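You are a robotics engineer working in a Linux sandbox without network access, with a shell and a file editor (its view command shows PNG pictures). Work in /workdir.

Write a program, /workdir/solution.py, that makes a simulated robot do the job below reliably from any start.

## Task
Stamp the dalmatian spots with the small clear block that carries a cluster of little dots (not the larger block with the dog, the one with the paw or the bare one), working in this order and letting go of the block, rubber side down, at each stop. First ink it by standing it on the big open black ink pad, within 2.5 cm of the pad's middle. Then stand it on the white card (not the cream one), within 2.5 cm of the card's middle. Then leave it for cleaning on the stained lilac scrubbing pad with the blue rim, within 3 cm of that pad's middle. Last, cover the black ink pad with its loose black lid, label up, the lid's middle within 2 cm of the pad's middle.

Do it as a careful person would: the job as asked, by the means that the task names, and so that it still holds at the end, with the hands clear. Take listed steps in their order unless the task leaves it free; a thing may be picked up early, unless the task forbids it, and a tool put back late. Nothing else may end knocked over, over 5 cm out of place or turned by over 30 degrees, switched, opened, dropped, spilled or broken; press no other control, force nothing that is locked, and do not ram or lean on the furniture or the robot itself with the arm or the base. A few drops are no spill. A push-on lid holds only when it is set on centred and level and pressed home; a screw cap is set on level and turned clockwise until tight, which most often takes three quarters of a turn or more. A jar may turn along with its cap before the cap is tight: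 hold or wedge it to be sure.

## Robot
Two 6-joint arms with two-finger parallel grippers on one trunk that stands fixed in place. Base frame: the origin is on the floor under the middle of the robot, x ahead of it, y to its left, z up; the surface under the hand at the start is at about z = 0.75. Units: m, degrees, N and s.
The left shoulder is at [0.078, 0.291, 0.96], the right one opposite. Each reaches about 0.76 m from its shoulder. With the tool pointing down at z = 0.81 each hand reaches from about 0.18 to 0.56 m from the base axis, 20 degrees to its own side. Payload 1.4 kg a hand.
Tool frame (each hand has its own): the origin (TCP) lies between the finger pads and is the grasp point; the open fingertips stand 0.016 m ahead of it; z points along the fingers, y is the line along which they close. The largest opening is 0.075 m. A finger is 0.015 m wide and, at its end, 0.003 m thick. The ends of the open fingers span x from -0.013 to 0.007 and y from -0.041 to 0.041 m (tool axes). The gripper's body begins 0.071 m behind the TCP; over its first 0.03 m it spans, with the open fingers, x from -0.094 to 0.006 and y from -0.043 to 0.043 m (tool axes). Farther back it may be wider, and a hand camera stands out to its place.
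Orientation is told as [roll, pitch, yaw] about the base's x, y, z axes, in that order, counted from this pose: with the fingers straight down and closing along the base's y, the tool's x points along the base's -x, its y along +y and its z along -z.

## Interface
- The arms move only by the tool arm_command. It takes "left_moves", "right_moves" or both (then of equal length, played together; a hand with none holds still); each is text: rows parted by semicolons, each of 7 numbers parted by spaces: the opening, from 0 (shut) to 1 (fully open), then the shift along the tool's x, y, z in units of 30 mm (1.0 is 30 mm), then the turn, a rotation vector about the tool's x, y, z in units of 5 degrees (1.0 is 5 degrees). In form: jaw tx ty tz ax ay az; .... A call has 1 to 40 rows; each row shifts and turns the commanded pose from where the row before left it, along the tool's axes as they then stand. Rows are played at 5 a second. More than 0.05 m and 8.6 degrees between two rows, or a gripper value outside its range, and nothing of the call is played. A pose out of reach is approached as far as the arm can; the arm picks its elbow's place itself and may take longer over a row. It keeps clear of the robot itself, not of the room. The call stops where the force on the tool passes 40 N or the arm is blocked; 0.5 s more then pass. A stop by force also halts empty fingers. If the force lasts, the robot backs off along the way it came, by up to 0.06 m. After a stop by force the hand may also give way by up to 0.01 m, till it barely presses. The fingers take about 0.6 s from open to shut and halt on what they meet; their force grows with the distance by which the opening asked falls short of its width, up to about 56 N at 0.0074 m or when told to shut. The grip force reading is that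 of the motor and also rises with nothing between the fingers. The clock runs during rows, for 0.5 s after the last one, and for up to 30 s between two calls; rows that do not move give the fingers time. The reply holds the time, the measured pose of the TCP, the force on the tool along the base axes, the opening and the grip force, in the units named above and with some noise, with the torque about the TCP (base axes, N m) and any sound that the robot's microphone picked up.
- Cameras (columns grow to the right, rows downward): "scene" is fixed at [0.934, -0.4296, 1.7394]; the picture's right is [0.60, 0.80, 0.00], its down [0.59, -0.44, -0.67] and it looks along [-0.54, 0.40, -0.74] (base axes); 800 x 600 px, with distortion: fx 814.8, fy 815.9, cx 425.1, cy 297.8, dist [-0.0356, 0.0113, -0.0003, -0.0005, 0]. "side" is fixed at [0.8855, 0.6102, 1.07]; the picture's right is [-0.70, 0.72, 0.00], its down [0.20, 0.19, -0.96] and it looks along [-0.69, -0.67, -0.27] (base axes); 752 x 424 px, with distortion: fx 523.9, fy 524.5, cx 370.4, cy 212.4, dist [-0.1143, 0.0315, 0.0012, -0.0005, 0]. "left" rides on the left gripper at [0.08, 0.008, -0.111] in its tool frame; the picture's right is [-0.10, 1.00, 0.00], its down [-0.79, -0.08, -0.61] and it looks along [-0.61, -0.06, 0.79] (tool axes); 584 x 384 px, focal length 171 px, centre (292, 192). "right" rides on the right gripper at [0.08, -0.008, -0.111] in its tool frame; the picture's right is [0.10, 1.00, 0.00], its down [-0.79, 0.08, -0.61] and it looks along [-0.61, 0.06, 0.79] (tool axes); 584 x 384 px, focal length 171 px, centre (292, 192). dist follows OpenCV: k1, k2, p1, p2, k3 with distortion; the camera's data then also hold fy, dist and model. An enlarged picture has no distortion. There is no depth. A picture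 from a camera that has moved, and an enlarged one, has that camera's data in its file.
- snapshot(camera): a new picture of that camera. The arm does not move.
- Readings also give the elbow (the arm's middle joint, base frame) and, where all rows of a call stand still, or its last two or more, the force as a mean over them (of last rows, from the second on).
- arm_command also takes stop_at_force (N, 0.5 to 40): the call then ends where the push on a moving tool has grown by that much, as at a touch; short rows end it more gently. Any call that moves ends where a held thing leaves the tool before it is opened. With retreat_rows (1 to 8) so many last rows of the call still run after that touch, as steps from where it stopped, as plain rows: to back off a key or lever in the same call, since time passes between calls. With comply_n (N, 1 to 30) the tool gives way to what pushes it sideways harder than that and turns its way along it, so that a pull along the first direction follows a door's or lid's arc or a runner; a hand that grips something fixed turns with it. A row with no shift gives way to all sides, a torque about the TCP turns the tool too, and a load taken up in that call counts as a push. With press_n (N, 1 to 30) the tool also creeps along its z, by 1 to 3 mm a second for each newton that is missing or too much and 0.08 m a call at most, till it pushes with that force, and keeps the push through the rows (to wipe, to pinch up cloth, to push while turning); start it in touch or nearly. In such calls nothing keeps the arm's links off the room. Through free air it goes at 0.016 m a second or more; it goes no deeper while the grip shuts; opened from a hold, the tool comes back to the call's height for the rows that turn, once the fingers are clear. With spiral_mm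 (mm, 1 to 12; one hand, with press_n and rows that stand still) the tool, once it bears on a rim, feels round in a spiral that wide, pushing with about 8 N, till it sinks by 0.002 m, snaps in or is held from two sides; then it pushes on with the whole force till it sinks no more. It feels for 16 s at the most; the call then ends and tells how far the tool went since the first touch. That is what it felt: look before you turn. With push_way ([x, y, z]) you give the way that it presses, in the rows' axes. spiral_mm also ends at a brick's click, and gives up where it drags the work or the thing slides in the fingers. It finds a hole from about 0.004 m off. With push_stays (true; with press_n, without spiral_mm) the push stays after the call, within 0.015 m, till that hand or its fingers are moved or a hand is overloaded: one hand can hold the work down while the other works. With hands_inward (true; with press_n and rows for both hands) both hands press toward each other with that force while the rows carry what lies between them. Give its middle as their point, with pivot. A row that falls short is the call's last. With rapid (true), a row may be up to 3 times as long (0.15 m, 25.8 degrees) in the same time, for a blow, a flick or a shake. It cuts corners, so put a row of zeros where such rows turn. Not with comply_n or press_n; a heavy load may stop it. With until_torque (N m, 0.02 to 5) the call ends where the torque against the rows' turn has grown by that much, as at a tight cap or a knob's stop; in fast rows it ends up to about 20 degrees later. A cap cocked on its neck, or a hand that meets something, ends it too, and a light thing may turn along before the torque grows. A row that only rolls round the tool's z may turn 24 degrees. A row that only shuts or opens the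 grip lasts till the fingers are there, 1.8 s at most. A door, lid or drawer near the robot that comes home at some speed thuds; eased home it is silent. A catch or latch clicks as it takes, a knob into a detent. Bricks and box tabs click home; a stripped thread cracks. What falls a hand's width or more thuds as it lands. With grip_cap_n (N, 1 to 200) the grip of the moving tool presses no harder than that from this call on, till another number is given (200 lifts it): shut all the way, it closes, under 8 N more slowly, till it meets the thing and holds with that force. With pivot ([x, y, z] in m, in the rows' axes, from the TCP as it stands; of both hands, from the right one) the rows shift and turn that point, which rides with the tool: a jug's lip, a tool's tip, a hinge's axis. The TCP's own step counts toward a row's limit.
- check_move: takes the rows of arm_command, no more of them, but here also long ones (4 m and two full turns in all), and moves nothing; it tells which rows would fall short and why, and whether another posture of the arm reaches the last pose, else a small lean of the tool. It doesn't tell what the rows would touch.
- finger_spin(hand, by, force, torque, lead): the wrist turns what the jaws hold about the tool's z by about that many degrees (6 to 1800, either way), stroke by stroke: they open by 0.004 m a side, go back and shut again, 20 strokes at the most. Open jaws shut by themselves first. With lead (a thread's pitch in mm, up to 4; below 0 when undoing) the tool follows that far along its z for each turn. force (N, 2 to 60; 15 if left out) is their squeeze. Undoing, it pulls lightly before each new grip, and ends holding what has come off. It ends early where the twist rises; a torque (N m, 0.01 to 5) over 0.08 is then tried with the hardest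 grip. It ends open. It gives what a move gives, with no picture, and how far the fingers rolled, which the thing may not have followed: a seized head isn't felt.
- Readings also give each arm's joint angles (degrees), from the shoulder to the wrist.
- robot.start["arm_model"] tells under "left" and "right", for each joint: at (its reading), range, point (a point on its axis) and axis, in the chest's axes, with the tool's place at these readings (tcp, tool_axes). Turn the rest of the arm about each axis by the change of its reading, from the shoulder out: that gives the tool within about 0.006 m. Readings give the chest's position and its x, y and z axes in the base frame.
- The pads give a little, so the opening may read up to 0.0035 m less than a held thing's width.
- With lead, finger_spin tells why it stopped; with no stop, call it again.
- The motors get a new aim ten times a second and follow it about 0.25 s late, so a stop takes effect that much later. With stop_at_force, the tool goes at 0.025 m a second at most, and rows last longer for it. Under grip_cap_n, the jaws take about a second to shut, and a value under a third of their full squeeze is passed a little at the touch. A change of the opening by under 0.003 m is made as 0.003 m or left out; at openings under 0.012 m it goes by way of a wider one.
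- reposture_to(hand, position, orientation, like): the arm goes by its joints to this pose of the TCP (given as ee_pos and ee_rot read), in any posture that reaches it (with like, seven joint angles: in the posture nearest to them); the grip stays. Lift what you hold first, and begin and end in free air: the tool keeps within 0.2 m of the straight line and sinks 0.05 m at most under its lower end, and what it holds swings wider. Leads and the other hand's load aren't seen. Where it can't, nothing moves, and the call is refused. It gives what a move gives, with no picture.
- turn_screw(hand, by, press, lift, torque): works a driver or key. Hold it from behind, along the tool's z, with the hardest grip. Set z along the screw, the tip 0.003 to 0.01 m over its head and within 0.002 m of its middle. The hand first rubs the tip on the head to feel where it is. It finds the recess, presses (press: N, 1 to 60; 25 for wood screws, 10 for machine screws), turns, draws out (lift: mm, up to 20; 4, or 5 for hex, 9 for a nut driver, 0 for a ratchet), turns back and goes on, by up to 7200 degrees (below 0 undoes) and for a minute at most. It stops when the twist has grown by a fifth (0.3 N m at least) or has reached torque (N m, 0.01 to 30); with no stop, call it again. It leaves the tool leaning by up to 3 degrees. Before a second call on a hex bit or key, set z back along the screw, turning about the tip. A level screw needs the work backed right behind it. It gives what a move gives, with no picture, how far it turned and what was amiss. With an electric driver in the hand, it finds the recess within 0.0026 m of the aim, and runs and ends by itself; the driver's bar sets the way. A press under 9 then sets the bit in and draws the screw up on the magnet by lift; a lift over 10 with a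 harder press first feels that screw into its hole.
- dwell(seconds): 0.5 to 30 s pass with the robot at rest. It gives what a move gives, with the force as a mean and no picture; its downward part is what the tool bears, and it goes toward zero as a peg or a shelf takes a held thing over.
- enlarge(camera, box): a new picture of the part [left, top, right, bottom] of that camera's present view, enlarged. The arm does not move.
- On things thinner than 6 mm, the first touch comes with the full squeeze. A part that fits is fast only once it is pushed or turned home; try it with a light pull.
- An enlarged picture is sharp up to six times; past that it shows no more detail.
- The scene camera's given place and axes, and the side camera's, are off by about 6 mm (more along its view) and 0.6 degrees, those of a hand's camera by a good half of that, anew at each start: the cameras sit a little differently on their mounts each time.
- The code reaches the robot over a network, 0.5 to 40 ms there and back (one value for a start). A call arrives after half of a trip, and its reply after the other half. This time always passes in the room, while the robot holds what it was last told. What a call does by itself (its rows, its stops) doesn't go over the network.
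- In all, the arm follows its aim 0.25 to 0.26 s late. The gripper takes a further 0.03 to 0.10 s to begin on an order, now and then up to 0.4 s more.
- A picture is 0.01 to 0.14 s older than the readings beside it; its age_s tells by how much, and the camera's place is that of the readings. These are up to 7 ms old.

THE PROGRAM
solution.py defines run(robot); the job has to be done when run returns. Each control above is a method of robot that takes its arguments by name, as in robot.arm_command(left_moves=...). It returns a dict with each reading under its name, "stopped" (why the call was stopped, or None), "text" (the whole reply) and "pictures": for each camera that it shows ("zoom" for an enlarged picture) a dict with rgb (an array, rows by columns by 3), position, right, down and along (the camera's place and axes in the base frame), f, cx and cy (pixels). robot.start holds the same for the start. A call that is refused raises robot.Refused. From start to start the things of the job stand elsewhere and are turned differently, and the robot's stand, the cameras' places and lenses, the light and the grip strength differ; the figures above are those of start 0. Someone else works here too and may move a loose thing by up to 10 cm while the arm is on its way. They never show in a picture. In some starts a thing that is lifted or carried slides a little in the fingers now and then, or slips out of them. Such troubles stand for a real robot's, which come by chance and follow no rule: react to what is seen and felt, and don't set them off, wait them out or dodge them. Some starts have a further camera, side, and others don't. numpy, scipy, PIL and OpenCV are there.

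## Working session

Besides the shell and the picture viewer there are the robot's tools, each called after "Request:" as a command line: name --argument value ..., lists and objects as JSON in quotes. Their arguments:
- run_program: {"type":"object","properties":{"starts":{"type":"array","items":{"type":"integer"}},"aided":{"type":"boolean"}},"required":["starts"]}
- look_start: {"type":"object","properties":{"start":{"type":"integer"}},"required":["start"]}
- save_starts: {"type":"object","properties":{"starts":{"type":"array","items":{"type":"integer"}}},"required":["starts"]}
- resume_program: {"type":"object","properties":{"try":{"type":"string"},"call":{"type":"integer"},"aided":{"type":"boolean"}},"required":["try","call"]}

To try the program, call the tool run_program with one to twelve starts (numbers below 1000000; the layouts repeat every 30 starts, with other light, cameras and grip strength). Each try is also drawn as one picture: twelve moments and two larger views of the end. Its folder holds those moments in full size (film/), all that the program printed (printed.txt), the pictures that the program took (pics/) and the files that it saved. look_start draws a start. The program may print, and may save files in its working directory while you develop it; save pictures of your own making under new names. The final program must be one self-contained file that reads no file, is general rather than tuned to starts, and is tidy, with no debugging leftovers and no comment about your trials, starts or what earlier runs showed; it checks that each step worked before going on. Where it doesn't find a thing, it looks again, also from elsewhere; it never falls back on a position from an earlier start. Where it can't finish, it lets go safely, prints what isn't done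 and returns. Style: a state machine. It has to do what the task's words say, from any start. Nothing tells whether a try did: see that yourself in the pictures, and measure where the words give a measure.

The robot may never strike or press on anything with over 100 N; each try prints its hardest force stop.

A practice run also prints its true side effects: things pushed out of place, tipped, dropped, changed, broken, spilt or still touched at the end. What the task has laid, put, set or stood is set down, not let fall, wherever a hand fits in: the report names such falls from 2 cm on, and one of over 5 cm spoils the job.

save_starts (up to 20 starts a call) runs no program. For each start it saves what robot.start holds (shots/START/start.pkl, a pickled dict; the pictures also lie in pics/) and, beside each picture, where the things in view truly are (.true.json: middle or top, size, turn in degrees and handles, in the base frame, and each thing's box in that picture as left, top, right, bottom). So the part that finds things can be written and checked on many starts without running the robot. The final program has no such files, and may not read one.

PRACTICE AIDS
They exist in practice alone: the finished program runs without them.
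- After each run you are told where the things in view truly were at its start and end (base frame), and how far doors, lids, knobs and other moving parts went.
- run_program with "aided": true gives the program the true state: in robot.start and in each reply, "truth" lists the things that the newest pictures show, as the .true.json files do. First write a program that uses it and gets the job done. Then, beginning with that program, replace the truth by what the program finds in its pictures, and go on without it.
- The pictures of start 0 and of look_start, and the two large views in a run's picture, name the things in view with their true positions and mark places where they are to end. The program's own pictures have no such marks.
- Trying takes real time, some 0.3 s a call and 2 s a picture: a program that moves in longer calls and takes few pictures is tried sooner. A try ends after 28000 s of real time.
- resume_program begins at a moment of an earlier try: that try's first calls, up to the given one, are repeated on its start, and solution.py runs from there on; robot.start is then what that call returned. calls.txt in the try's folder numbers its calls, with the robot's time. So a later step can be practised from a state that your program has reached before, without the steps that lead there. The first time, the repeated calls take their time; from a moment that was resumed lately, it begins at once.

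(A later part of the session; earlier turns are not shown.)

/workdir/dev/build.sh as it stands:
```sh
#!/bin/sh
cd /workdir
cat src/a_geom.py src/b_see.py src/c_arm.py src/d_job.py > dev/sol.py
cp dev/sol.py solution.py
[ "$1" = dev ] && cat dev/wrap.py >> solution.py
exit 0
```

Request:
run_program --starts '[1,49,60,61,62,63,64,65,66,67]' --aided true

```text
start 1: the program ran to its end; ended at 213 s after 191 calls; force stops 0; side effects: none; picture: runs/018_start1/film.png
truly, at the start (base frame, m): small acrylic block middle [0.505, -0.048, 0.762], turned -75.0 degrees; black ink pad middle [0.402, 0.035, 0.757], turned -25.0 degrees; white card scrap middle [0.533, 0.11, 0.75], its own corners [[0.491, 0.165, 0.75], [0.491, 0.057, 0.75], [0.575, 0.056, 0.75], [0.575, 0.164, 0.75]], 100% lying open; stamp scrubbing pad middle [0.352, 0.267, 0.757], turned 10.0 degrees; black ink pad lid middle [0.33, -0.291, 0.755], turned -90.0 degrees; bowl stamp middle [0.594, -0.315, 0.756], turned -90.0 degrees; stamp case lid middle [0.619, -0.315, 0.766], turned to -0.0 degrees (shut 0.0, open 178.0); dog stamp middle [0.622, -0.002, 0.769], turned -90.0 degrees; bone stamp middle [0.64, -0.273, 0.756], turned -90.0 degrees; stamp case middle [0.617, -0.315, 0.754], turned -90.0 degrees; large acrylic block middle [0.623, -0.003, 0.758], turned 90.0 degrees; heart stamp middle [0.638, -0.355, 0.756], turned -90.0 degrees; mister pump head middle [0.6, -0.475, 0.861], slid to -0.0 (shut 0.0, open 0.005); stamp cleaner mister middle [0.6, -0.475, 0.799], turned -90.0 degrees
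truly, at the end (base frame, m): small acrylic block middle [0.35, 0.27, 0.776], turned -4.0 degrees; black ink pad middle [0.401, 0.035, 0.757], turned -26.0 degrees; white card scrap middle [0.533, 0.111, 0.75], its own corners [[0.491, 0.165, 0.75], [0.49, 0.057, 0.75], [0.574, 0.056, 0.75], [0.575, 0.164, 0.75]], 100% lying open; stamp scrubbing pad middle [0.352, 0.267, 0.757], turned 10.0 degrees; black ink pad lid middle [0.404, 0.037, 0.765], turned -26.0 degrees; mister pump head middle [0.6, -0.475, 0.861], slid to -0.0 (shut 0.0, open 0.005); stamping platform lid middle [0.495, 0.54, 0.764], turned to -0.3 degrees (shut 0.0, open 180.0); stamping platform middle [0.499, 0.54, 0.759], turned -90.0 degrees; woof word stamp middle [0.515, 0.535, 0.76], turned 90.0 degrees; bowl stamp middle [0.594, -0.315, 0.756], turned -90.0 degrees; stamp cleaner mister middle [0.6, -0.475, 0.799], turned -90.0 degrees; stamp case lid middle [0.619, -0.315, 0.766], turned to -0.0 degrees (shut 0.0, open 178.0); heat tool switch middle [0.533, -0.601, 0.806], slid to 0.0 (shut 0.0, open 0.014); stamp case middle [0.617, -0.315, 0.754], turned -90.0 degrees; heat tool middle [0.522, -0.6, 0.775], turned -90.0 degrees; heart stamp middle [0.638, -0.355, 0.756], turned -90.0 degrees
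truly, parts that move: stamp case lid turns from 0 (shut) to 178 (open) degrees: -0 at the start, -0 to -0 on the way, -0 at the end; mister pump head slides from 0 (shut) to 5 (open) mm: -0 at the start, -0 to -0 on the way, -0 at the end; stamping platform lid turns from 0 (shut) to 180 (open) degrees: -0.3 at the start, -0.3 to -0.3 on the way, -0.3 at the end; heat tool switch slides from 0 (shut) to 14 (open) mm: 0 at the start, 0 to 0 on the way, 0 at the end
Trouble: stopped in row 6 (right hand): the held thing left the tool; the commanded pose is now the measured one

start 49: the program ran to its end; ended at 176 s after 152 calls; force stops 0; side effects: none; picture: runs/018_start49/film.png
truly, at the start (base frame, m): small acrylic block middle [0.524, -0.017, 0.762], turned -129.0 degrees; black ink pad middle [0.405, -0.008, 0.757], turned -94.0 degrees; white card scrap middle [0.533, 0.11, 0.75], its own corners [[0.491, 0.165, 0.75], [0.491, 0.057, 0.75], [0.575, 0.056, 0.75], [0.575, 0.164, 0.75]], 100% lying open; stamp scrubbing pad middle [0.376, 0.272, 0.757], turned 31.0 degrees; black ink pad lid middle [0.245, -0.242, 0.755], turned -90.0 degrees; dog stamp middle [0.622, -0.002, 0.769], turned -90.0 degrees; large acrylic block middle [0.623, -0.003, 0.758], turned 90.0 degrees; stamp case lid middle [0.619, -0.315, 0.766], turned to -0.0 degrees (shut 0.0, open 178.0); bone stamp middle [0.64, -0.273, 0.756], turned -90.0 degrees; stamp case middle [0.617, -0.315, 0.754], turned -90.0 degrees; mister pump head middle [0.6, -0.475, 0.861], slid to -0.0 (shut 0.0, open 0.005); stamping platform lid middle [0.495, 0.54, 0.764], turned to -0.3 degrees (shut 0.0, open 180.0); woof word stamp middle [0.515, 0.535, 0.76], turned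 90.0 degrees; stamping platform middle [0.499, 0.54, 0.759], turned -90.0 degrees; stamp cleaner mister middle [0.6, -0.475, 0.799], turned -90.0 degrees
truly, at the end (base frame, m): small acrylic block middle [0.372, 0.273, 0.776], turned -97.0 degrees; black ink pad middle [0.407, -0.007, 0.757], turned -94.0 degrees; white card scrap middle [0.528, 0.101, 0.75], its own corners [[0.482, 0.151, 0.75], [0.49, 0.044, 0.75], [0.574, 0.05, 0.75], [0.565, 0.158, 0.75]], 100% lying open; stamp scrubbing pad middle [0.376, 0.272, 0.757], turned 31.0 degrees; black ink pad lid middle [0.407, -0.004, 0.765], turned -94.0 degrees; mister pump head middle [0.6, -0.475, 0.861], slid to -0.0 (shut 0.0, open 0.005); stamping platform lid middle [0.495, 0.54, 0.764], turned to -0.3 degrees (shut 0.0, open 180.0); stamping platform middle [0.499, 0.54, 0.759], turned -90.0 degrees; woof word stamp middle [0.515, 0.535, 0.76], turned 90.0 degrees; stamp cleaner mister middle [0.6, -0.475, 0.799], turned -90.0 degrees; heat tool switch middle [0.533, -0.601, 0.806], slid to 0.0 (shut 0.0, open 0.014); stamp case lid middle [0.619, -0.315, 0.766], turned to -0.0 degrees (shut 0.0, open 178.0); stamp case middle [0.617, -0.315, 0.754], turned -90.0 degrees; heat tool middle [0.522, -0.6, 0.775], turned -90.0 degrees; bone stamp middle [0.64, -0.273, 0.756], turned -90.0 degrees; sponge middle [0.48, -0.695, 0.766]
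truly, parts that move: stamp case lid turns from 0 (shut) to 178 (open) degrees: -0 at the start, -0 to -0 on the way, -0 at the end; mister pump head slides from 0 (shut) to 5 (open) mm: -0 at the start, -0 to -0 on the way, -0 at the end; stamping platform lid turns from 0 (shut) to 180 (open) degrees: -0.3 at the start, -0.3 to -0.3 on the way, -0.3 at the end; heat tool switch slides from 0 (shut) to 14 (open) mm: 0 at the start, 0 to 0 on the way, 0 at the end

start 60: the program ran to its end; ended at 178 s after 150 calls; force stops 0; side effects: none; picture: runs/018_start60/film.png
truly, at the start (base frame, m): small acrylic block middle [0.546, -0.013, 0.762], turned 31.0 degrees; black ink pad middle [0.394, -0.054, 0.757], turned -55.0 degrees; white card scrap middle [0.583, 0.16, 0.75], its own corners [[0.541, 0.215, 0.75], [0.541, 0.107, 0.75], [0.625, 0.106, 0.75], [0.625, 0.214, 0.75]], 100% lying open; stamp scrubbing pad middle [0.285, 0.239, 0.757], turned 89.0 degrees; black ink pad lid middle [0.25, -0.107, 0.755], turned -90.0 degrees; dog stamp middle [0.672, 0.048, 0.769], turned -90.0 degrees; large acrylic block middle [0.673, 0.047, 0.758], turned 90.0 degrees; bowl stamp middle [0.644, -0.265, 0.756], turned -90.0 degrees; stamp case lid middle [0.669, -0.265, 0.766], turned to -0.0 degrees (shut 0.0, open 178.0); stamp case middle [0.667, -0.265, 0.754], turned -90.0 degrees; bone stamp middle [0.69, -0.223, 0.756], turned -90.0 degrees
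truly, at the end (base frame, m): small acrylic block middle [0.283, 0.239, 0.776], turned -1.0 degrees; black ink pad middle [0.395, -0.054, 0.757], turned -55.0 degrees; white card scrap middle [0.581, 0.161, 0.75], its own corners [[0.54, 0.215, 0.75], [0.539, 0.107, 0.75], [0.623, 0.106, 0.75], [0.624, 0.214, 0.75]], 100% lying open; stamp scrubbing pad middle [0.285, 0.239, 0.757], turned 89.0 degrees; black ink pad lid middle [0.394, -0.054, 0.762], turned -55.0 degrees; mister pump head middle [0.65, -0.425, 0.861], slid to -0.0 (shut 0.0, open 0.005); heat tool switch middle [0.583, -0.551, 0.806], slid to 0.0 (shut 0.0, open 0.014); heat tool middle [0.572, -0.55, 0.775], turned -90.0 degrees; stamp cleaner mister middle [0.65, -0.425, 0.799], turned -90.0 degrees; stamping platform lid middle [0.545, 0.59, 0.764], turned to -0.3 degrees (shut 0.0, open 180.0); stamping platform middle [0.549, 0.59, 0.759], turned -90.0 degrees; bowl stamp middle [0.644, -0.265, 0.756], turned -90.0 degrees; woof word stamp middle [0.565, 0.585, 0.76], turned 90.0 degrees; stamp case lid middle [0.669, -0.265, 0.766], turned to -0.0 degrees (shut 0.0, open 178.0); sponge middle [0.53, -0.645, 0.766]; stamp case middle [0.667, -0.265, 0.754], turned -90.0 degrees
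truly, parts that move: stamp case lid turns from 0 (shut) to 178 (open) degrees: -0 at the start, -0 to -0 on the way, -0 at the end; stamping platform lid turns from 0 (shut) to 180 (open) degrees: -0.3 at the start, -0.3 to -0.3 on the way, -0.3 at the end; mister pump head slides from 0 (shut) to 5 (open) mm: -0 at the start, -0 to -0 on the way, -0 at the end; heat tool switch slides from 0 (shut) to 14 (open) mm: 0 at the start, 0 to 0 on the way, 0 at the end

start 61: the program ran to its end; ended at 168 s after 142 calls; force stops 0; side effects: none; picture: runs/018_start61/film.png
truly, at the start (base frame, m): small acrylic block middle [0.505, -0.048, 0.762], turned -75.0 degrees; black ink pad middle [0.402, 0.035, 0.757], turned -25.0 degrees; white card scrap middle [0.533, 0.11, 0.75], its own corners [[0.491, 0.165, 0.75], [0.491, 0.057, 0.75], [0.575, 0.056, 0.75], [0.575, 0.164, 0.75]], 100% lying open; stamp scrubbing pad middle [0.352, 0.267, 0.757], turned 10.0 degrees; black ink pad lid middle [0.33, -0.291, 0.755], turned -90.0 degrees; stamp case lid middle [0.619, -0.315, 0.766], turned to -0.0 degrees (shut 0.0, open 178.0); stamp case middle [0.617, -0.315, 0.754], turned -90.0 degrees; bone stamp middle [0.64, -0.273, 0.756], turned -90.0 degrees; dog stamp middle [0.622, -0.002, 0.769], turned -90.0 degrees; large acrylic block middle [0.623, -0.003, 0.758], turned 90.0 degrees; mister pump head middle [0.6, -0.475, 0.861], slid to -0.0 (shut 0.0, open 0.005); stamp cleaner mister middle [0.6, -0.475, 0.799], turned -90.0 degrees
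truly, at the end (base frame, m): small acrylic block middle [0.35, 0.269, 0.776], turned -5.0 degrees; black ink pad middle [0.333, 0.017, 0.757], turned -23.0 degrees; white card scrap middle [0.532, 0.111, 0.75], its own corners [[0.491, 0.165, 0.75], [0.49, 0.057, 0.75], [0.574, 0.057, 0.75], [0.575, 0.165, 0.75]], 100% lying open; stamp scrubbing pad middle [0.352, 0.267, 0.757], turned 10.0 degrees; black ink pad lid middle [0.333, 0.017, 0.762], turned -23.0 degrees; stamping platform lid middle [0.495, 0.54, 0.764], turned to -0.3 degrees (shut 0.0, open 180.0); mister pump head middle [0.6, -0.475, 0.861], slid to -0.0 (shut 0.0, open 0.005); stamping platform middle [0.499, 0.54, 0.759], turned -90.0 degrees; woof word stamp middle [0.515, 0.535, 0.76], turned 90.0 degrees; stamp cleaner mister middle [0.6, -0.475, 0.799], turned -90.0 degrees; stamp case lid middle [0.619, -0.315, 0.766], turned to -0.0 degrees (shut 0.0, open 178.0); heat tool switch middle [0.533, -0.601, 0.806], slid to 0.0 (shut 0.0, open 0.014); stamp case middle [0.617, -0.315, 0.754], turned -90.0 degrees; heat tool middle [0.522, -0.6, 0.775], turned -90.0 degrees; sponge middle [0.48, -0.695, 0.766]
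truly, parts that move: stamp case lid turns from 0 (shut) to 178 (open) degrees: -0 at the start, -0 to -0 on the way, -0 at the end; mister pump head slides from 0 (shut) to 5 (open) mm: -0 at the start, -0 to -0 on the way, -0 at the end; stamping platform lid turns from 0 (shut) to 180 (open) degrees: -0.3 at the start, -0.3 to -0.3 on the way, -0.3 at the end; heat tool switch slides from 0 (shut) to 14 (open) mm: 0 at the start, 0 to 0 on the way, 0 at the end

start 62: the program ran to its end; ended at 173 s after 139 calls; force stops 0; side effects: none; picture: runs/018_start62/film.png
truly, at the start (base frame, m): small acrylic block middle [0.669, -0.127, 0.762], turned -93.0 degrees; black ink pad middle [0.519, -0.019, 0.757], turned 107.0 degrees; white card scrap middle [0.633, 0.061, 0.75], its own corners [[0.591, 0.115, 0.75], [0.591, 0.007, 0.75], [0.675, 0.006, 0.75], [0.675, 0.114, 0.75]], 100% lying open; stamp scrubbing pad middle [0.422, 0.226, 0.757], turned -74.0 degrees; black ink pad lid middle [0.31, -0.191, 0.755], turned -90.0 degrees
truly, at the end (base frame, m): small acrylic block middle [0.424, 0.227, 0.776], turned -14.0 degrees; black ink pad middle [0.521, -0.021, 0.757], turned 107.0 degrees; white card scrap middle [0.635, 0.06, 0.75], its own corners [[0.593, 0.114, 0.75], [0.593, 0.006, 0.75], [0.677, 0.006, 0.75], [0.677, 0.114, 0.75]], 100% lying open; stamp scrubbing pad middle [0.424, 0.226, 0.757], turned -73.0 degrees; black ink pad lid middle [0.52, -0.022, 0.765], turned -73.0 degrees; stamping platform lid middle [0.595, 0.49, 0.764], turned to -0.3 degrees (shut 0.0, open 180.0); stamping platform middle [0.599, 0.49, 0.759], turned -90.0 degrees
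truly, parts that move: stamping platform lid turns from 0 (shut) to 180 (open) degrees: -0.3 at the start, -0.3 to -0.3 on the way, -0.3 at the end; mister pump head slides from 0 (shut) to 5 (open) mm: -0 at the start, -0 to -0 on the way, -0 at the end; stamp case lid turns from 0 (shut) to 178 (open) degrees: -0 at the start, -0 to -0 on the way, -0 at the end

start 63: the program ran to its end; ended at 169 s after 151 calls; force stops 0; side effects: none; picture: runs/018_start63/film.png
truly, at the start (base frame, m): small acrylic block middle [0.502, -0.011, 0.762], turned 168.0 degrees; black ink pad middle [0.397, -0.011, 0.757], turned 119.0 degrees; white card scrap middle [0.583, 0.061, 0.75], its own corners [[0.541, 0.115, 0.75], [0.541, 0.007, 0.75], [0.625, 0.006, 0.75], [0.625, 0.114, 0.75]], 100% lying open; stamp scrubbing pad middle [0.317, 0.215, 0.757], turned -152.0 degrees; black ink pad lid middle [0.454, -0.223, 0.755], turned -90.0 degrees; stamping platform lid middle [0.545, 0.49, 0.764], turned to -0.3 degrees (shut 0.0, open 180.0); woof word stamp middle [0.565, 0.485, 0.76], turned 90.0 degrees; stamping platform middle [0.549, 0.49, 0.759], turned -90.0 degrees; dog stamp middle [0.672, -0.051, 0.769], turned -90.0 degrees; large acrylic block middle [0.673, -0.053, 0.758], turned 90.0 degrees; kraft card offcut middle [0.725, 0.41, 0.75], its own corners [[0.731, 0.45, 0.75], [0.688, 0.395, 0.75], [0.719, 0.37, 0.75], [0.762, 0.425, 0.75]], 100% lying open
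truly, at the end (base frame, m): small acrylic block middle [0.316, 0.216, 0.776], turned 96.0 degrees; black ink pad middle [0.398, -0.011, 0.757], turned 118.0 degrees; white card scrap middle [0.583, 0.06, 0.75], its own corners [[0.541, 0.114, 0.75], [0.54, 0.006, 0.75], [0.624, 0.006, 0.75], [0.625, 0.114, 0.75]], 100% lying open; stamp scrubbing pad middle [0.317, 0.215, 0.757], turned -152.0 degrees; black ink pad lid middle [0.397, -0.011, 0.762], turned -61.0 degrees; stamping platform lid middle [0.545, 0.49, 0.764], turned to -0.3 degrees (shut 0.0, open 180.0); stamping platform middle [0.549, 0.49, 0.759], turned -90.0 degrees; woof word stamp middle [0.565, 0.485, 0.76], turned 90.0 degrees; mister pump head middle [0.65, -0.525, 0.861], slid to -0.0 (shut 0.0, open 0.005); stamp case lid middle [0.669, -0.365, 0.766], turned to -0.0 degrees (shut 0.0, open 178.0); stamp case middle [0.667, -0.365, 0.754], turned -90.0 degrees; stamp cleaner mister middle [0.65, -0.525, 0.799], turned -90.0 degrees; cream card middle [0.49, 0.68, 0.75], its own corners [[0.449, 0.73, 0.75], [0.457, 0.625, 0.75], [0.531, 0.63, 0.75], [0.523, 0.735, 0.75]], 100% lying open; heat tool switch middle [0.583, -0.651, 0.806], slid to 0.0 (shut 0.0, open 0.014)
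truly, parts that move: stamping platform lid turns from 0 (shut) to 180 (open) degrees: -0.3 at the start, -0.3 to -0.3 on the way, -0.3 at the end; mister pump head slides from 0 (shut) to 5 (open) mm: -0 at the start, -0 to -0 on the way, -0 at the end; stamp case lid turns from 0 (shut) to 178 (open) degrees: -0 at the start, -0 to -0 on the way, -0 at the end; heat tool switch slides from 0 (shut) to 14 (open) mm: 0 at the start, 0 to 0 on the way, 0 at the end

start 64: the program ran to its end; ended at 182 s after 158 calls; force stops 0; side effects: none; picture: runs/018_start64/film.png
truly, at the start (base frame, m): small acrylic block middle [0.62, -0.031, 0.762], turned 79.0 degrees; black ink pad middle [0.429, -0.143, 0.757], turned 112.0 degrees; white card scrap middle [0.633, 0.11, 0.75], its own corners [[0.591, 0.165, 0.75], [0.591, 0.057, 0.75], [0.675, 0.056, 0.75], [0.675, 0.164, 0.75]], 100% lying open; stamp scrubbing pad middle [0.403, 0.19, 0.757], turned -176.0 degrees; black ink pad lid middle [0.529, -0.227, 0.755], turned -90.0 degrees; dog stamp middle [0.722, -0.002, 0.769], turned -90.0 degrees; large acrylic block middle [0.723, -0.003, 0.758], turned 90.0 degrees
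truly, at the end (base frame, m): small acrylic block middle [0.401, 0.191, 0.776], turned 161.0 degrees; black ink pad middle [0.484, -0.107, 0.757], turned 113.0 degrees; white card scrap middle [0.634, 0.112, 0.75], its own corners [[0.592, 0.165, 0.75], [0.593, 0.057, 0.75], [0.677, 0.058, 0.75], [0.676, 0.166, 0.75]], 100% lying open; stamp scrubbing pad middle [0.404, 0.19, 0.757], turned -176.0 degrees; black ink pad lid middle [0.484, -0.107, 0.762], turned -67.0 degrees; stamping platform lid middle [0.595, 0.54, 0.764], turned to -0.3 degrees (shut 0.0, open 180.0); stamping platform middle [0.599, 0.54, 0.759], turned -90.0 degrees; woof word stamp middle [0.615, 0.535, 0.76], turned 90.0 degrees; mister pump head middle [0.7, -0.475, 0.861], slid to -0.0 (shut 0.0, open 0.005)
truly, parts that move: stamping platform lid turns from 0 (shut) to 180 (open) degrees: -0.3 at the start, -0.3 to -0.3 on the way, -0.3 at the end; mister pump head slides from 0 (shut) to 5 (open) mm: -0 at the start, -0 to -0 on the way, -0 at the end; heat tool switch slides from 0 (shut) to 14 (open) mm: 0 at the start, 0 to 0 on the way, 0 at the end; stamp case lid turns from 0 (shut) to 178 (open) degrees: -0 at the start, -0 to -0 on the way, -0 at the end

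start 65: the program ran to its end; ended at 184 s after 150 calls; force stops 0; side effects: none; picture: runs/018_start65/film.png
truly, at the start (base frame, m): small acrylic block middle [0.576, -0.078, 0.762], turned 47.0 degrees; black ink pad middle [0.534, -0.177, 0.757], turned 89.0 degrees; white card scrap middle [0.633, 0.06, 0.75], its own corners [[0.591, 0.115, 0.75], [0.591, 0.007, 0.75], [0.675, 0.006, 0.75], [0.675, 0.114, 0.75]], 100% lying open; stamp scrubbing pad middle [0.414, 0.229, 0.757], turned -10.0 degrees; black ink pad lid middle [0.439, -0.109, 0.755], turned -90.0 degrees
truly, at the end (base frame, m): small acrylic block middle [0.416, 0.229, 0.776], turned 80.0 degrees; black ink pad middle [0.536, -0.18, 0.757], turned 89.0 degrees; white card scrap middle [0.633, 0.062, 0.75], its own corners [[0.592, 0.116, 0.75], [0.591, 0.008, 0.75], [0.675, 0.007, 0.75], [0.676, 0.115, 0.75]], 100% lying open; stamp scrubbing pad middle [0.417, 0.228, 0.757], turned -10.0 degrees; black ink pad lid middle [0.537, -0.176, 0.765], turned 88.0 degrees; stamping platform lid middle [0.595, 0.49, 0.764], turned to -0.3 degrees (shut 0.0, open 180.0); stamping platform middle [0.599, 0.49, 0.759], turned -90.0 degrees; woof word stamp middle [0.615, 0.485, 0.76], turned 90.0 degrees; bowl stamp middle [0.694, -0.365, 0.756], turned -90.0 degrees
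truly, parts that move: stamping platform lid turns from 0 (shut) to 180 (open) degrees: -0.3 at the start, -0.3 to -0.3 on the way, -0.3 at the end; mister pump head slides from 0 (shut) to 5 (open) mm: -0 at the start, -0 to -0 on the way, -0 at the end; stamp case lid turns from 0 (shut) to 178 (open) degrees: -0 at the start, -0 to -0 on the way, -0 at the end

start 66: the program ran to its end; ended at 155 s after 134 calls; force stops 0; side effects: none; picture: runs/018_start66/film.png
truly, at the start (base frame, m): small acrylic block middle [0.497, 0.01, 0.762], turned 5.0 degrees; black ink pad middle [0.407, -0.043, 0.757], turned -73.0 degrees; white card scrap middle [0.583, 0.16, 0.75], its own corners [[0.541, 0.215, 0.75], [0.541, 0.107, 0.75], [0.625, 0.106, 0.75], [0.625, 0.214, 0.75]], 100% lying open; stamp scrubbing pad middle [0.324, 0.265, 0.757], turned -83.0 degrees; black ink pad lid middle [0.275, -0.26, 0.755], turned -90.0 degrees; dog stamp middle [0.672, 0.048, 0.769], turned -90.0 degrees; large acrylic block middle [0.673, 0.047, 0.758], turned 90.0 degrees; stamping platform lid middle [0.545, 0.59, 0.764], turned to -0.3 degrees (shut 0.0, open 180.0); stamping platform middle [0.549, 0.59, 0.759], turned -90.0 degrees; woof word stamp middle [0.565, 0.585, 0.76], turned 90.0 degrees; bowl stamp middle [0.644, -0.265, 0.756], turned -90.0 degrees
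truly, at the end (base frame, m): small acrylic block middle [0.323, 0.266, 0.776], turned 30.0 degrees; black ink pad middle [0.409, -0.041, 0.757], turned -73.0 degrees; white card scrap middle [0.584, 0.162, 0.75], its own corners [[0.543, 0.216, 0.75], [0.542, 0.108, 0.75], [0.626, 0.107, 0.75], [0.627, 0.215, 0.75]], 100% lying open; stamp scrubbing pad middle [0.324, 0.265, 0.757], turned -83.0 degrees; black ink pad lid middle [0.41, -0.04, 0.762], turned -73.0 degrees; mister pump head middle [0.65, -0.425, 0.861], slid to -0.0 (shut 0.0, open 0.005); heat tool switch middle [0.583, -0.551, 0.806], slid to 0.0 (shut 0.0, open 0.014); heat tool middle [0.572, -0.55, 0.775], turned -90.0 degrees; stamp cleaner mister middle [0.65, -0.425, 0.799], turned -90.0 degrees; stamping platform lid middle [0.545, 0.59, 0.764], turned to -0.3 degrees (shut 0.0, open 180.0); stamping platform middle [0.549, 0.59, 0.759], turned -90.0 degrees; bowl stamp middle [0.644, -0.265, 0.756], turned -90.0 degrees; woof word stamp middle [0.565, 0.585, 0.76], turned 90.0 degrees; stamp case lid middle [0.669, -0.265, 0.766], turned to -0.0 degrees (shut 0.0, open 178.0); sponge middle [0.53, -0.645, 0.766]; stamp case middle [0.667, -0.265, 0.754], turned -90.0 degrees
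truly, parts that move: stamping platform lid turns from 0 (shut) to 180 (open) degrees: -0.3 at the start, -0.3 to -0.3 on the way, -0.3 at the end; mister pump head slides from 0 (shut) to 5 (open) mm: -0 at the start, -0 to -0 on the way, -0 at the end; heat tool switch slides from 0 (shut) to 14 (open) mm: 0 at the start, 0 to 0 on the way, 0 at the end; stamp case lid turns from 0 (shut) to 178 (open) degrees: -0 at the start, -0 to -0 on the way, -0 at the end

start 67: the program ran to its end; ended at 167 s after 146 calls; force stops 0; side effects: none; picture: runs/018_start67/film.png
truly, at the start (base frame, m): small acrylic block middle [0.483, 0.007, 0.762], turned -5.0 degrees; black ink pad middle [0.521, -0.096, 0.757], turned -51.0 degrees; white card scrap middle [0.583, 0.16, 0.75], its own corners [[0.541, 0.215, 0.75], [0.541, 0.107, 0.75], [0.625, 0.106, 0.75], [0.625, 0.214, 0.75]], 100% lying open; stamp scrubbing pad middle [0.298, 0.266, 0.757], turned 62.0 degrees; black ink pad lid middle [0.293, -0.21, 0.755], turned -90.0 degrees; stamp case lid middle [0.669, -0.265, 0.766], turned to -0.0 degrees (shut 0.0, open 178.0); stamp case middle [0.667, -0.265, 0.754], turned -90.0 degrees; bone stamp middle [0.69, -0.223, 0.756], turned -90.0 degrees; mister pump head middle [0.65, -0.425, 0.861], slid to -0.0 (shut 0.0, open 0.005); heart stamp middle [0.688, -0.305, 0.756], turned -90.0 degrees; dog stamp middle [0.672, 0.048, 0.769], turned -90.0 degrees; large acrylic block middle [0.673, 0.047, 0.758], turned 90.0 degrees; stamp cleaner mister middle [0.65, -0.425, 0.799], turned -90.0 degrees
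truly, at the end (base frame, m): small acrylic block middle [0.298, 0.266, 0.776], turned 17.0 degrees; black ink pad middle [0.52, -0.098, 0.757], turned -51.0 degrees; white card scrap middle [0.581, 0.161, 0.75], its own corners [[0.539, 0.215, 0.75], [0.539, 0.107, 0.75], [0.623, 0.106, 0.75], [0.623, 0.214, 0.75]], 100% lying open; stamp scrubbing pad middle [0.298, 0.266, 0.757], turned 62.0 degrees; black ink pad lid middle [0.521, -0.094, 0.766], turned -50.0 degrees; mister pump head middle [0.65, -0.425, 0.861], slid to -0.0 (shut 0.0, open 0.005); heat tool switch middle [0.583, -0.551, 0.806], slid to 0.0 (shut 0.0, open 0.014); heat tool middle [0.572, -0.55, 0.775], turned -90.0 degrees; stamp cleaner mister middle [0.65, -0.425, 0.799], turned -90.0 degrees; stamping platform lid middle [0.545, 0.59, 0.764], turned to -0.3 degrees (shut 0.0, open 180.0); stamping platform middle [0.549, 0.59, 0.759], turned -90.0 degrees; woof word stamp middle [0.565, 0.585, 0.76], turned 90.0 degrees; stamp case lid middle [0.669, -0.265, 0.766], turned to -0.0 degrees (shut 0.0, open 178.0); sponge middle [0.53, -0.645, 0.766]; stamp case middle [0.667, -0.265, 0.754], turned -90.0 degrees; heart stamp middle [0.688, -0.305, 0.756], turned -90.0 degrees
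truly, parts that move: stamp case lid turns from 0 (shut) to 178 (open) degrees: -0 at the start, -0 to -0 on the way, -0 at the end; mister pump head slides from 0 (shut) to 5 (open) mm: -0 at the start, -0 to -0 on the way, -0 at the end; stamping platform lid turns from 0 (shut) to 180 (open) degrees: -0.3 at the start, -0.3 to -0.3 on the way, -0.3 at the end; heat tool switch slides from 0 (shut) to 14 (open) mm: 0 at the start, 0 to 0 on the way, 0 at the end
```

```bash
cd /workdir; python dev/sumry.py 018; cat dev/exp_lid.py; grep -l "exp_lid" -r runs/*/ 2>/dev/null | head; ls runs | cut -c1-3 | uniq -c; ls runs/018_start62 runs/018_start62/film
```

```text
018_start1 Sv.SEARCH.agc!RECOVER.SEARCH.ag.SEARCH.agcsv.agpcsv.agpcsv.iagcsv.Rv. Trouble: stopped in row 6 (right hand): the held thing left the tool; the commanded pose is now the measured one | 
   0lt15:-5,3 z0.777 0   1lt15:1,1 z0.762 0   2lt15:-2,3 z0.776 0   3rt10:3,2 z0.765 4
018_start49 Sv.SEARCH.agcsv.agpcsv.agpcsv.aDRAG.iagcsv.Rv. 
   0rt20:-1,1 z0.777 0   1lt15:-1,3 z0.762 0   2lt15:-4,1 z0.776 0   3rt0:0,3 z0.765 3
018_start60 Sv.SEARCH.agcsv.agpcsv.agpcsv.aDRAG.iagcsv.Rv. 
   0rt25:-3,1 z0.777 0   1lt20:-3,0 z0.762 1   2lt20:-2,0 z0.776 0   3rt0:-1,0 z0.762 0
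018_start61 Sv.SEARCH.agcsv.agpcsv.agpcsv.i.iagcsv.Rv. 
   0rt15:0,0 z0.777 0   1lt15:-1,1 z0.762 1   2lt15:-2,2 z0.776 0   3rt0:0,0 z0.762 0
018_start62 Sv.SEARCH.agcsv.agpcsv.agpcsv.iagcsv.Rv. 
   0rt40:-2,-1 z0.777 0   1lt40:0,1 z0.762 0   2lt35:0,1 z0.776 0   3lt30:-1,-1 z0.765 4
018_start63 Sv.SEARCH.agcsv.agpcsv.agpcsv.iagcsv.Rv. 
   0lt20:-1,0 z0.777 0   1lt25:0,1 z0.762 2   2lt25:-1,1 z0.776 0   3rt0:-1,0 z0.762 0
018_start64 Sv.SEARCH.agcsv.agpcsv.agpcsv.i.iagcsv.Rv. 
   0rt45:-5,-4 z0.777 0   1lt35:-3,2 z0.762 1   2lt35:-3,1 z0.776 0   3rt0:0,0 z0.762 0
018_start65 Sv.SEARCH.agcsv.agpcsv.agpcsv.iagcsv.Rv. 
   0rt25:-8,9 z0.777 0   1lt45:-5,2 z0.762 1   2lt35:-1,1 z0.776 0   3rt0:1,4 z0.765 3
018_start66 Sv.SEARCH.agcsv.agpcsv.agpcsv.iagcsv.Rv. 
   0rt20:0,1 z0.776 0   1lt25:0,1 z0.762 0   2lt20:-1,1 z0.776 0   3rt0:1,1 z0.762 0
018_start67 Sv.SEARCH.agcsv.agpcsv.agpcsv.iagcsv.Rv. 
   0rt20:-1,-1 z0.777 0   1lt40:-5,0 z0.762 1   2lt20:0,0 z0.776 0   3rt-10:1,4 z0.766 4

np.set_printoptions(precision=1,suppress=True,linewidth=200)
MODE='spiral'
def run(robot):
    T={}
    class R:
        start=robot.start;Refused=robot.Refused
        def __getattr__(s,k):
            f=getattr(robot,k)
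            def g(**kw):
                rep=f(**kw)
                if 'left_ee_pos' in rep: s.last=rep
                for t in rep.get('truth') or []: T[t['name']]=t
                return rep
            return g
    r=R();job=Job(r);job.survey();job.index=3;w=job.world
    def truth():
        job.eyes.view('scene');job.eyes.view(job.arm.side)
        a,b=T['black ink pad lid'],T['black ink pad']
        d=placed(np.r_[np.array(a['centre'][:2])-b['centre'][:2],0],(0,0,-np.radians(b['yaw'])),0)[:2]*1e3
        return f"lid-pad {d} yaw {wrap(a['yaw']-b['yaw'],180):.0f} z {a['centre'][2]} tilt {a.get('tilt')} pad {b['centre'][:2]} {b['yaw']}"
    for off in [(0,0),(3,0),(-3,0),(0,3),(0,-3),(3,3)]:
        job.laid.clear();job.tries.clear();state=job.plan
        while state!=job.set_down: state=state()
        arm=job.arm
        def goal(h): return raised(job.goal_station(),h)+np.r_[placed(np.r_[off,0]*1e-3,(0,0,w.pose('pad')[2]),0),0,0]
        arm.settle(goal(.014),.003,.004);job.check_on('pad');arm.settle(goal(.008),.0012,.003)
        arm.settle(goal(0),.01,.01,tries=0);arm.press(3)
        print(off,'down',(arm.station()-goal(0))[:3]*1e3,truth())
        seat(job,r)
        print('   after',(arm.station()-goal(0))[:3]*1e3,truth())
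        job.let_go(arm);print('   let go',truth(),'lag',np.degrees(arm.lag()));job.verify()
def seat(job,r):
    arm=job.arm
    try: arm.play([arm.aim]*3,press_n=4,spiral_mm=5,push_way=list(arm.axes.T@-UP))
    except Interrupted as e: print('  stop',e)
    arm.aim=arm.place,arm.axes
    print('  ',r.last['text'][:330].replace('\n',' '))
      1 003
      1 004
      8 005
      1 006
      2 007
      4 008
      6 009
      1 010
      1 011
      6 012
      8 013
     10 014
      4 015
      4 016
      5 017
     10 018
runs/018_start62:
calls.txt
dev.txt
film
film.png
pics
printed.txt
solution.py
views.pkl

runs/018_start62/film:
00_0s.png
01_11s.png
02_13s.png
03_35s.png
04_52s.png
05_71s.png
06_87s.png
07_104s.png
08_124s.png
09_145s.png
10_172s.png
11_173s.png
```

View /workdir/runs/018_start62/film.png

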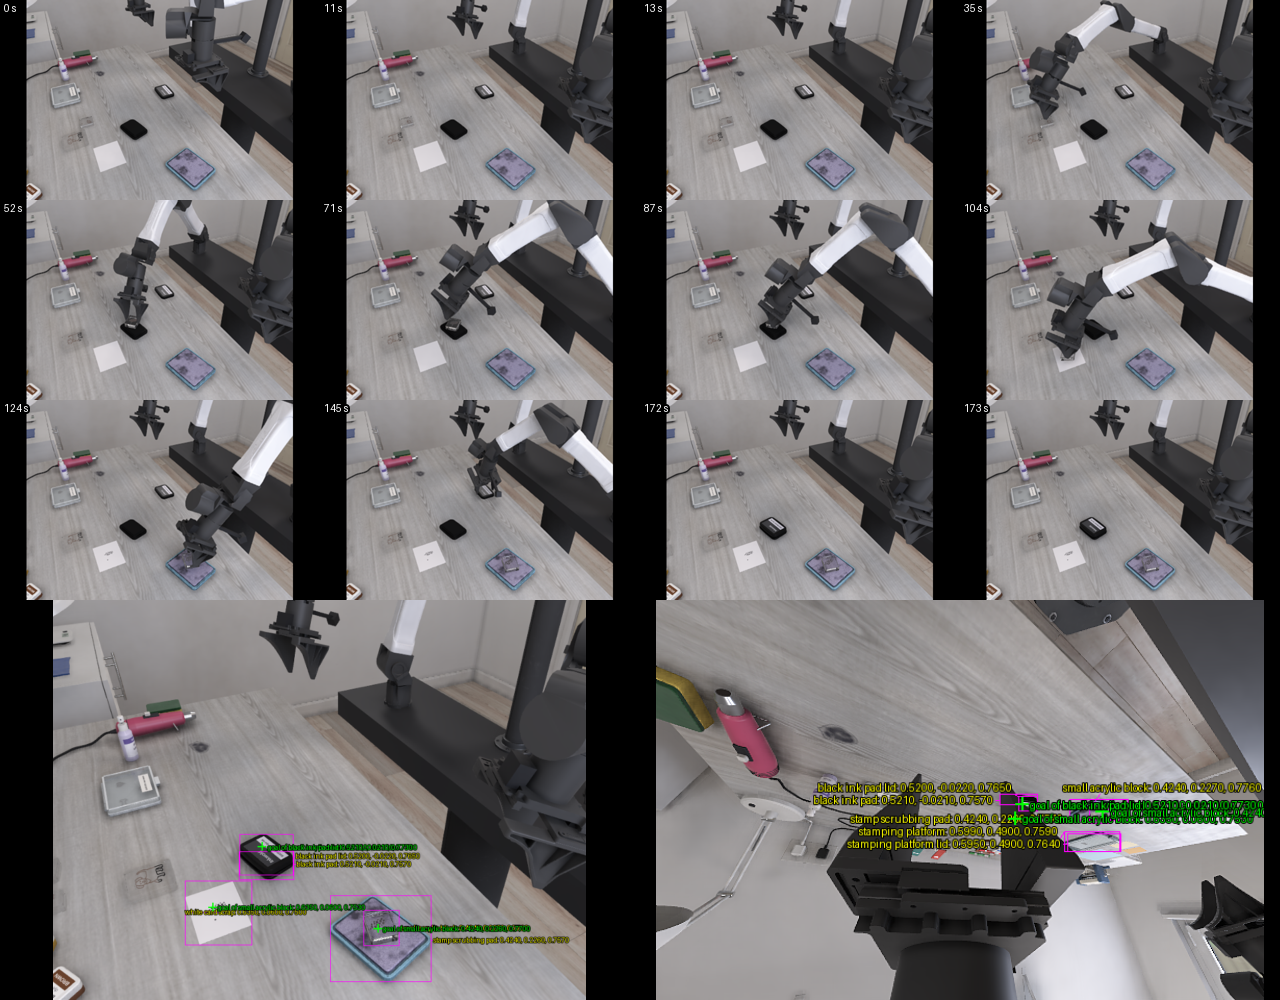

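```bash
cd /workdir; sh dev/build.sh; cp solution.py dev/final_v1.py; tail -3 solution.py; wc -l solution.py; head -30 runs/018_start62/calls.txt | cut -c1-140; ls runs/018_start62/pics | head -20; ls runs/018_start62/pics | wc -l
```

```text
def run(robot):
    Job(robot).run()
1679 solution.py
1 0.1 s snapshot
2 3.8 s snapshot
3 5.5 s arm_command
4 5.5 s enlarge
5 7.7 s arm_command
6 7.7 s enlarge
7 9.3 s arm_command
8 9.3 s enlarge
9 11.5 s arm_command
10 11.5 s enlarge
11 11.6 s snapshot
12 11.7 s snapshot
13 11.9 s snapshot
14 12.3 s snapshot
15 12.5 s snapshot
16 12.7 s snapshot
17 12.9 s snapshot
18 13.1 s snapshot
19 13.2 s snapshot
20 13.3 s enlarge
21 17.1 s enlarge
22 18.7 s enlarge
23 22.6 s enlarge
24 25.3 s enlarge
25 28.3 s enlarge
26 30.1 s enlarge
27 35.5 s arm_command
28 35.5 s snapshot
29 35.6 s enlarge
30 37.5 s arm_command
000_left.json
000_left.png
000_right.json
000_right.png
000_scene.json
000_scene.png
000_side.json
000_side.png
001_scene.json
001_scene.png
002_side.json
002_side.png
005_zoom.json
005_zoom.png
007_zoom.json
007_zoom.png
009_zoom.json
009_zoom.png
012_zoom.json
012_zoom.png
132
```

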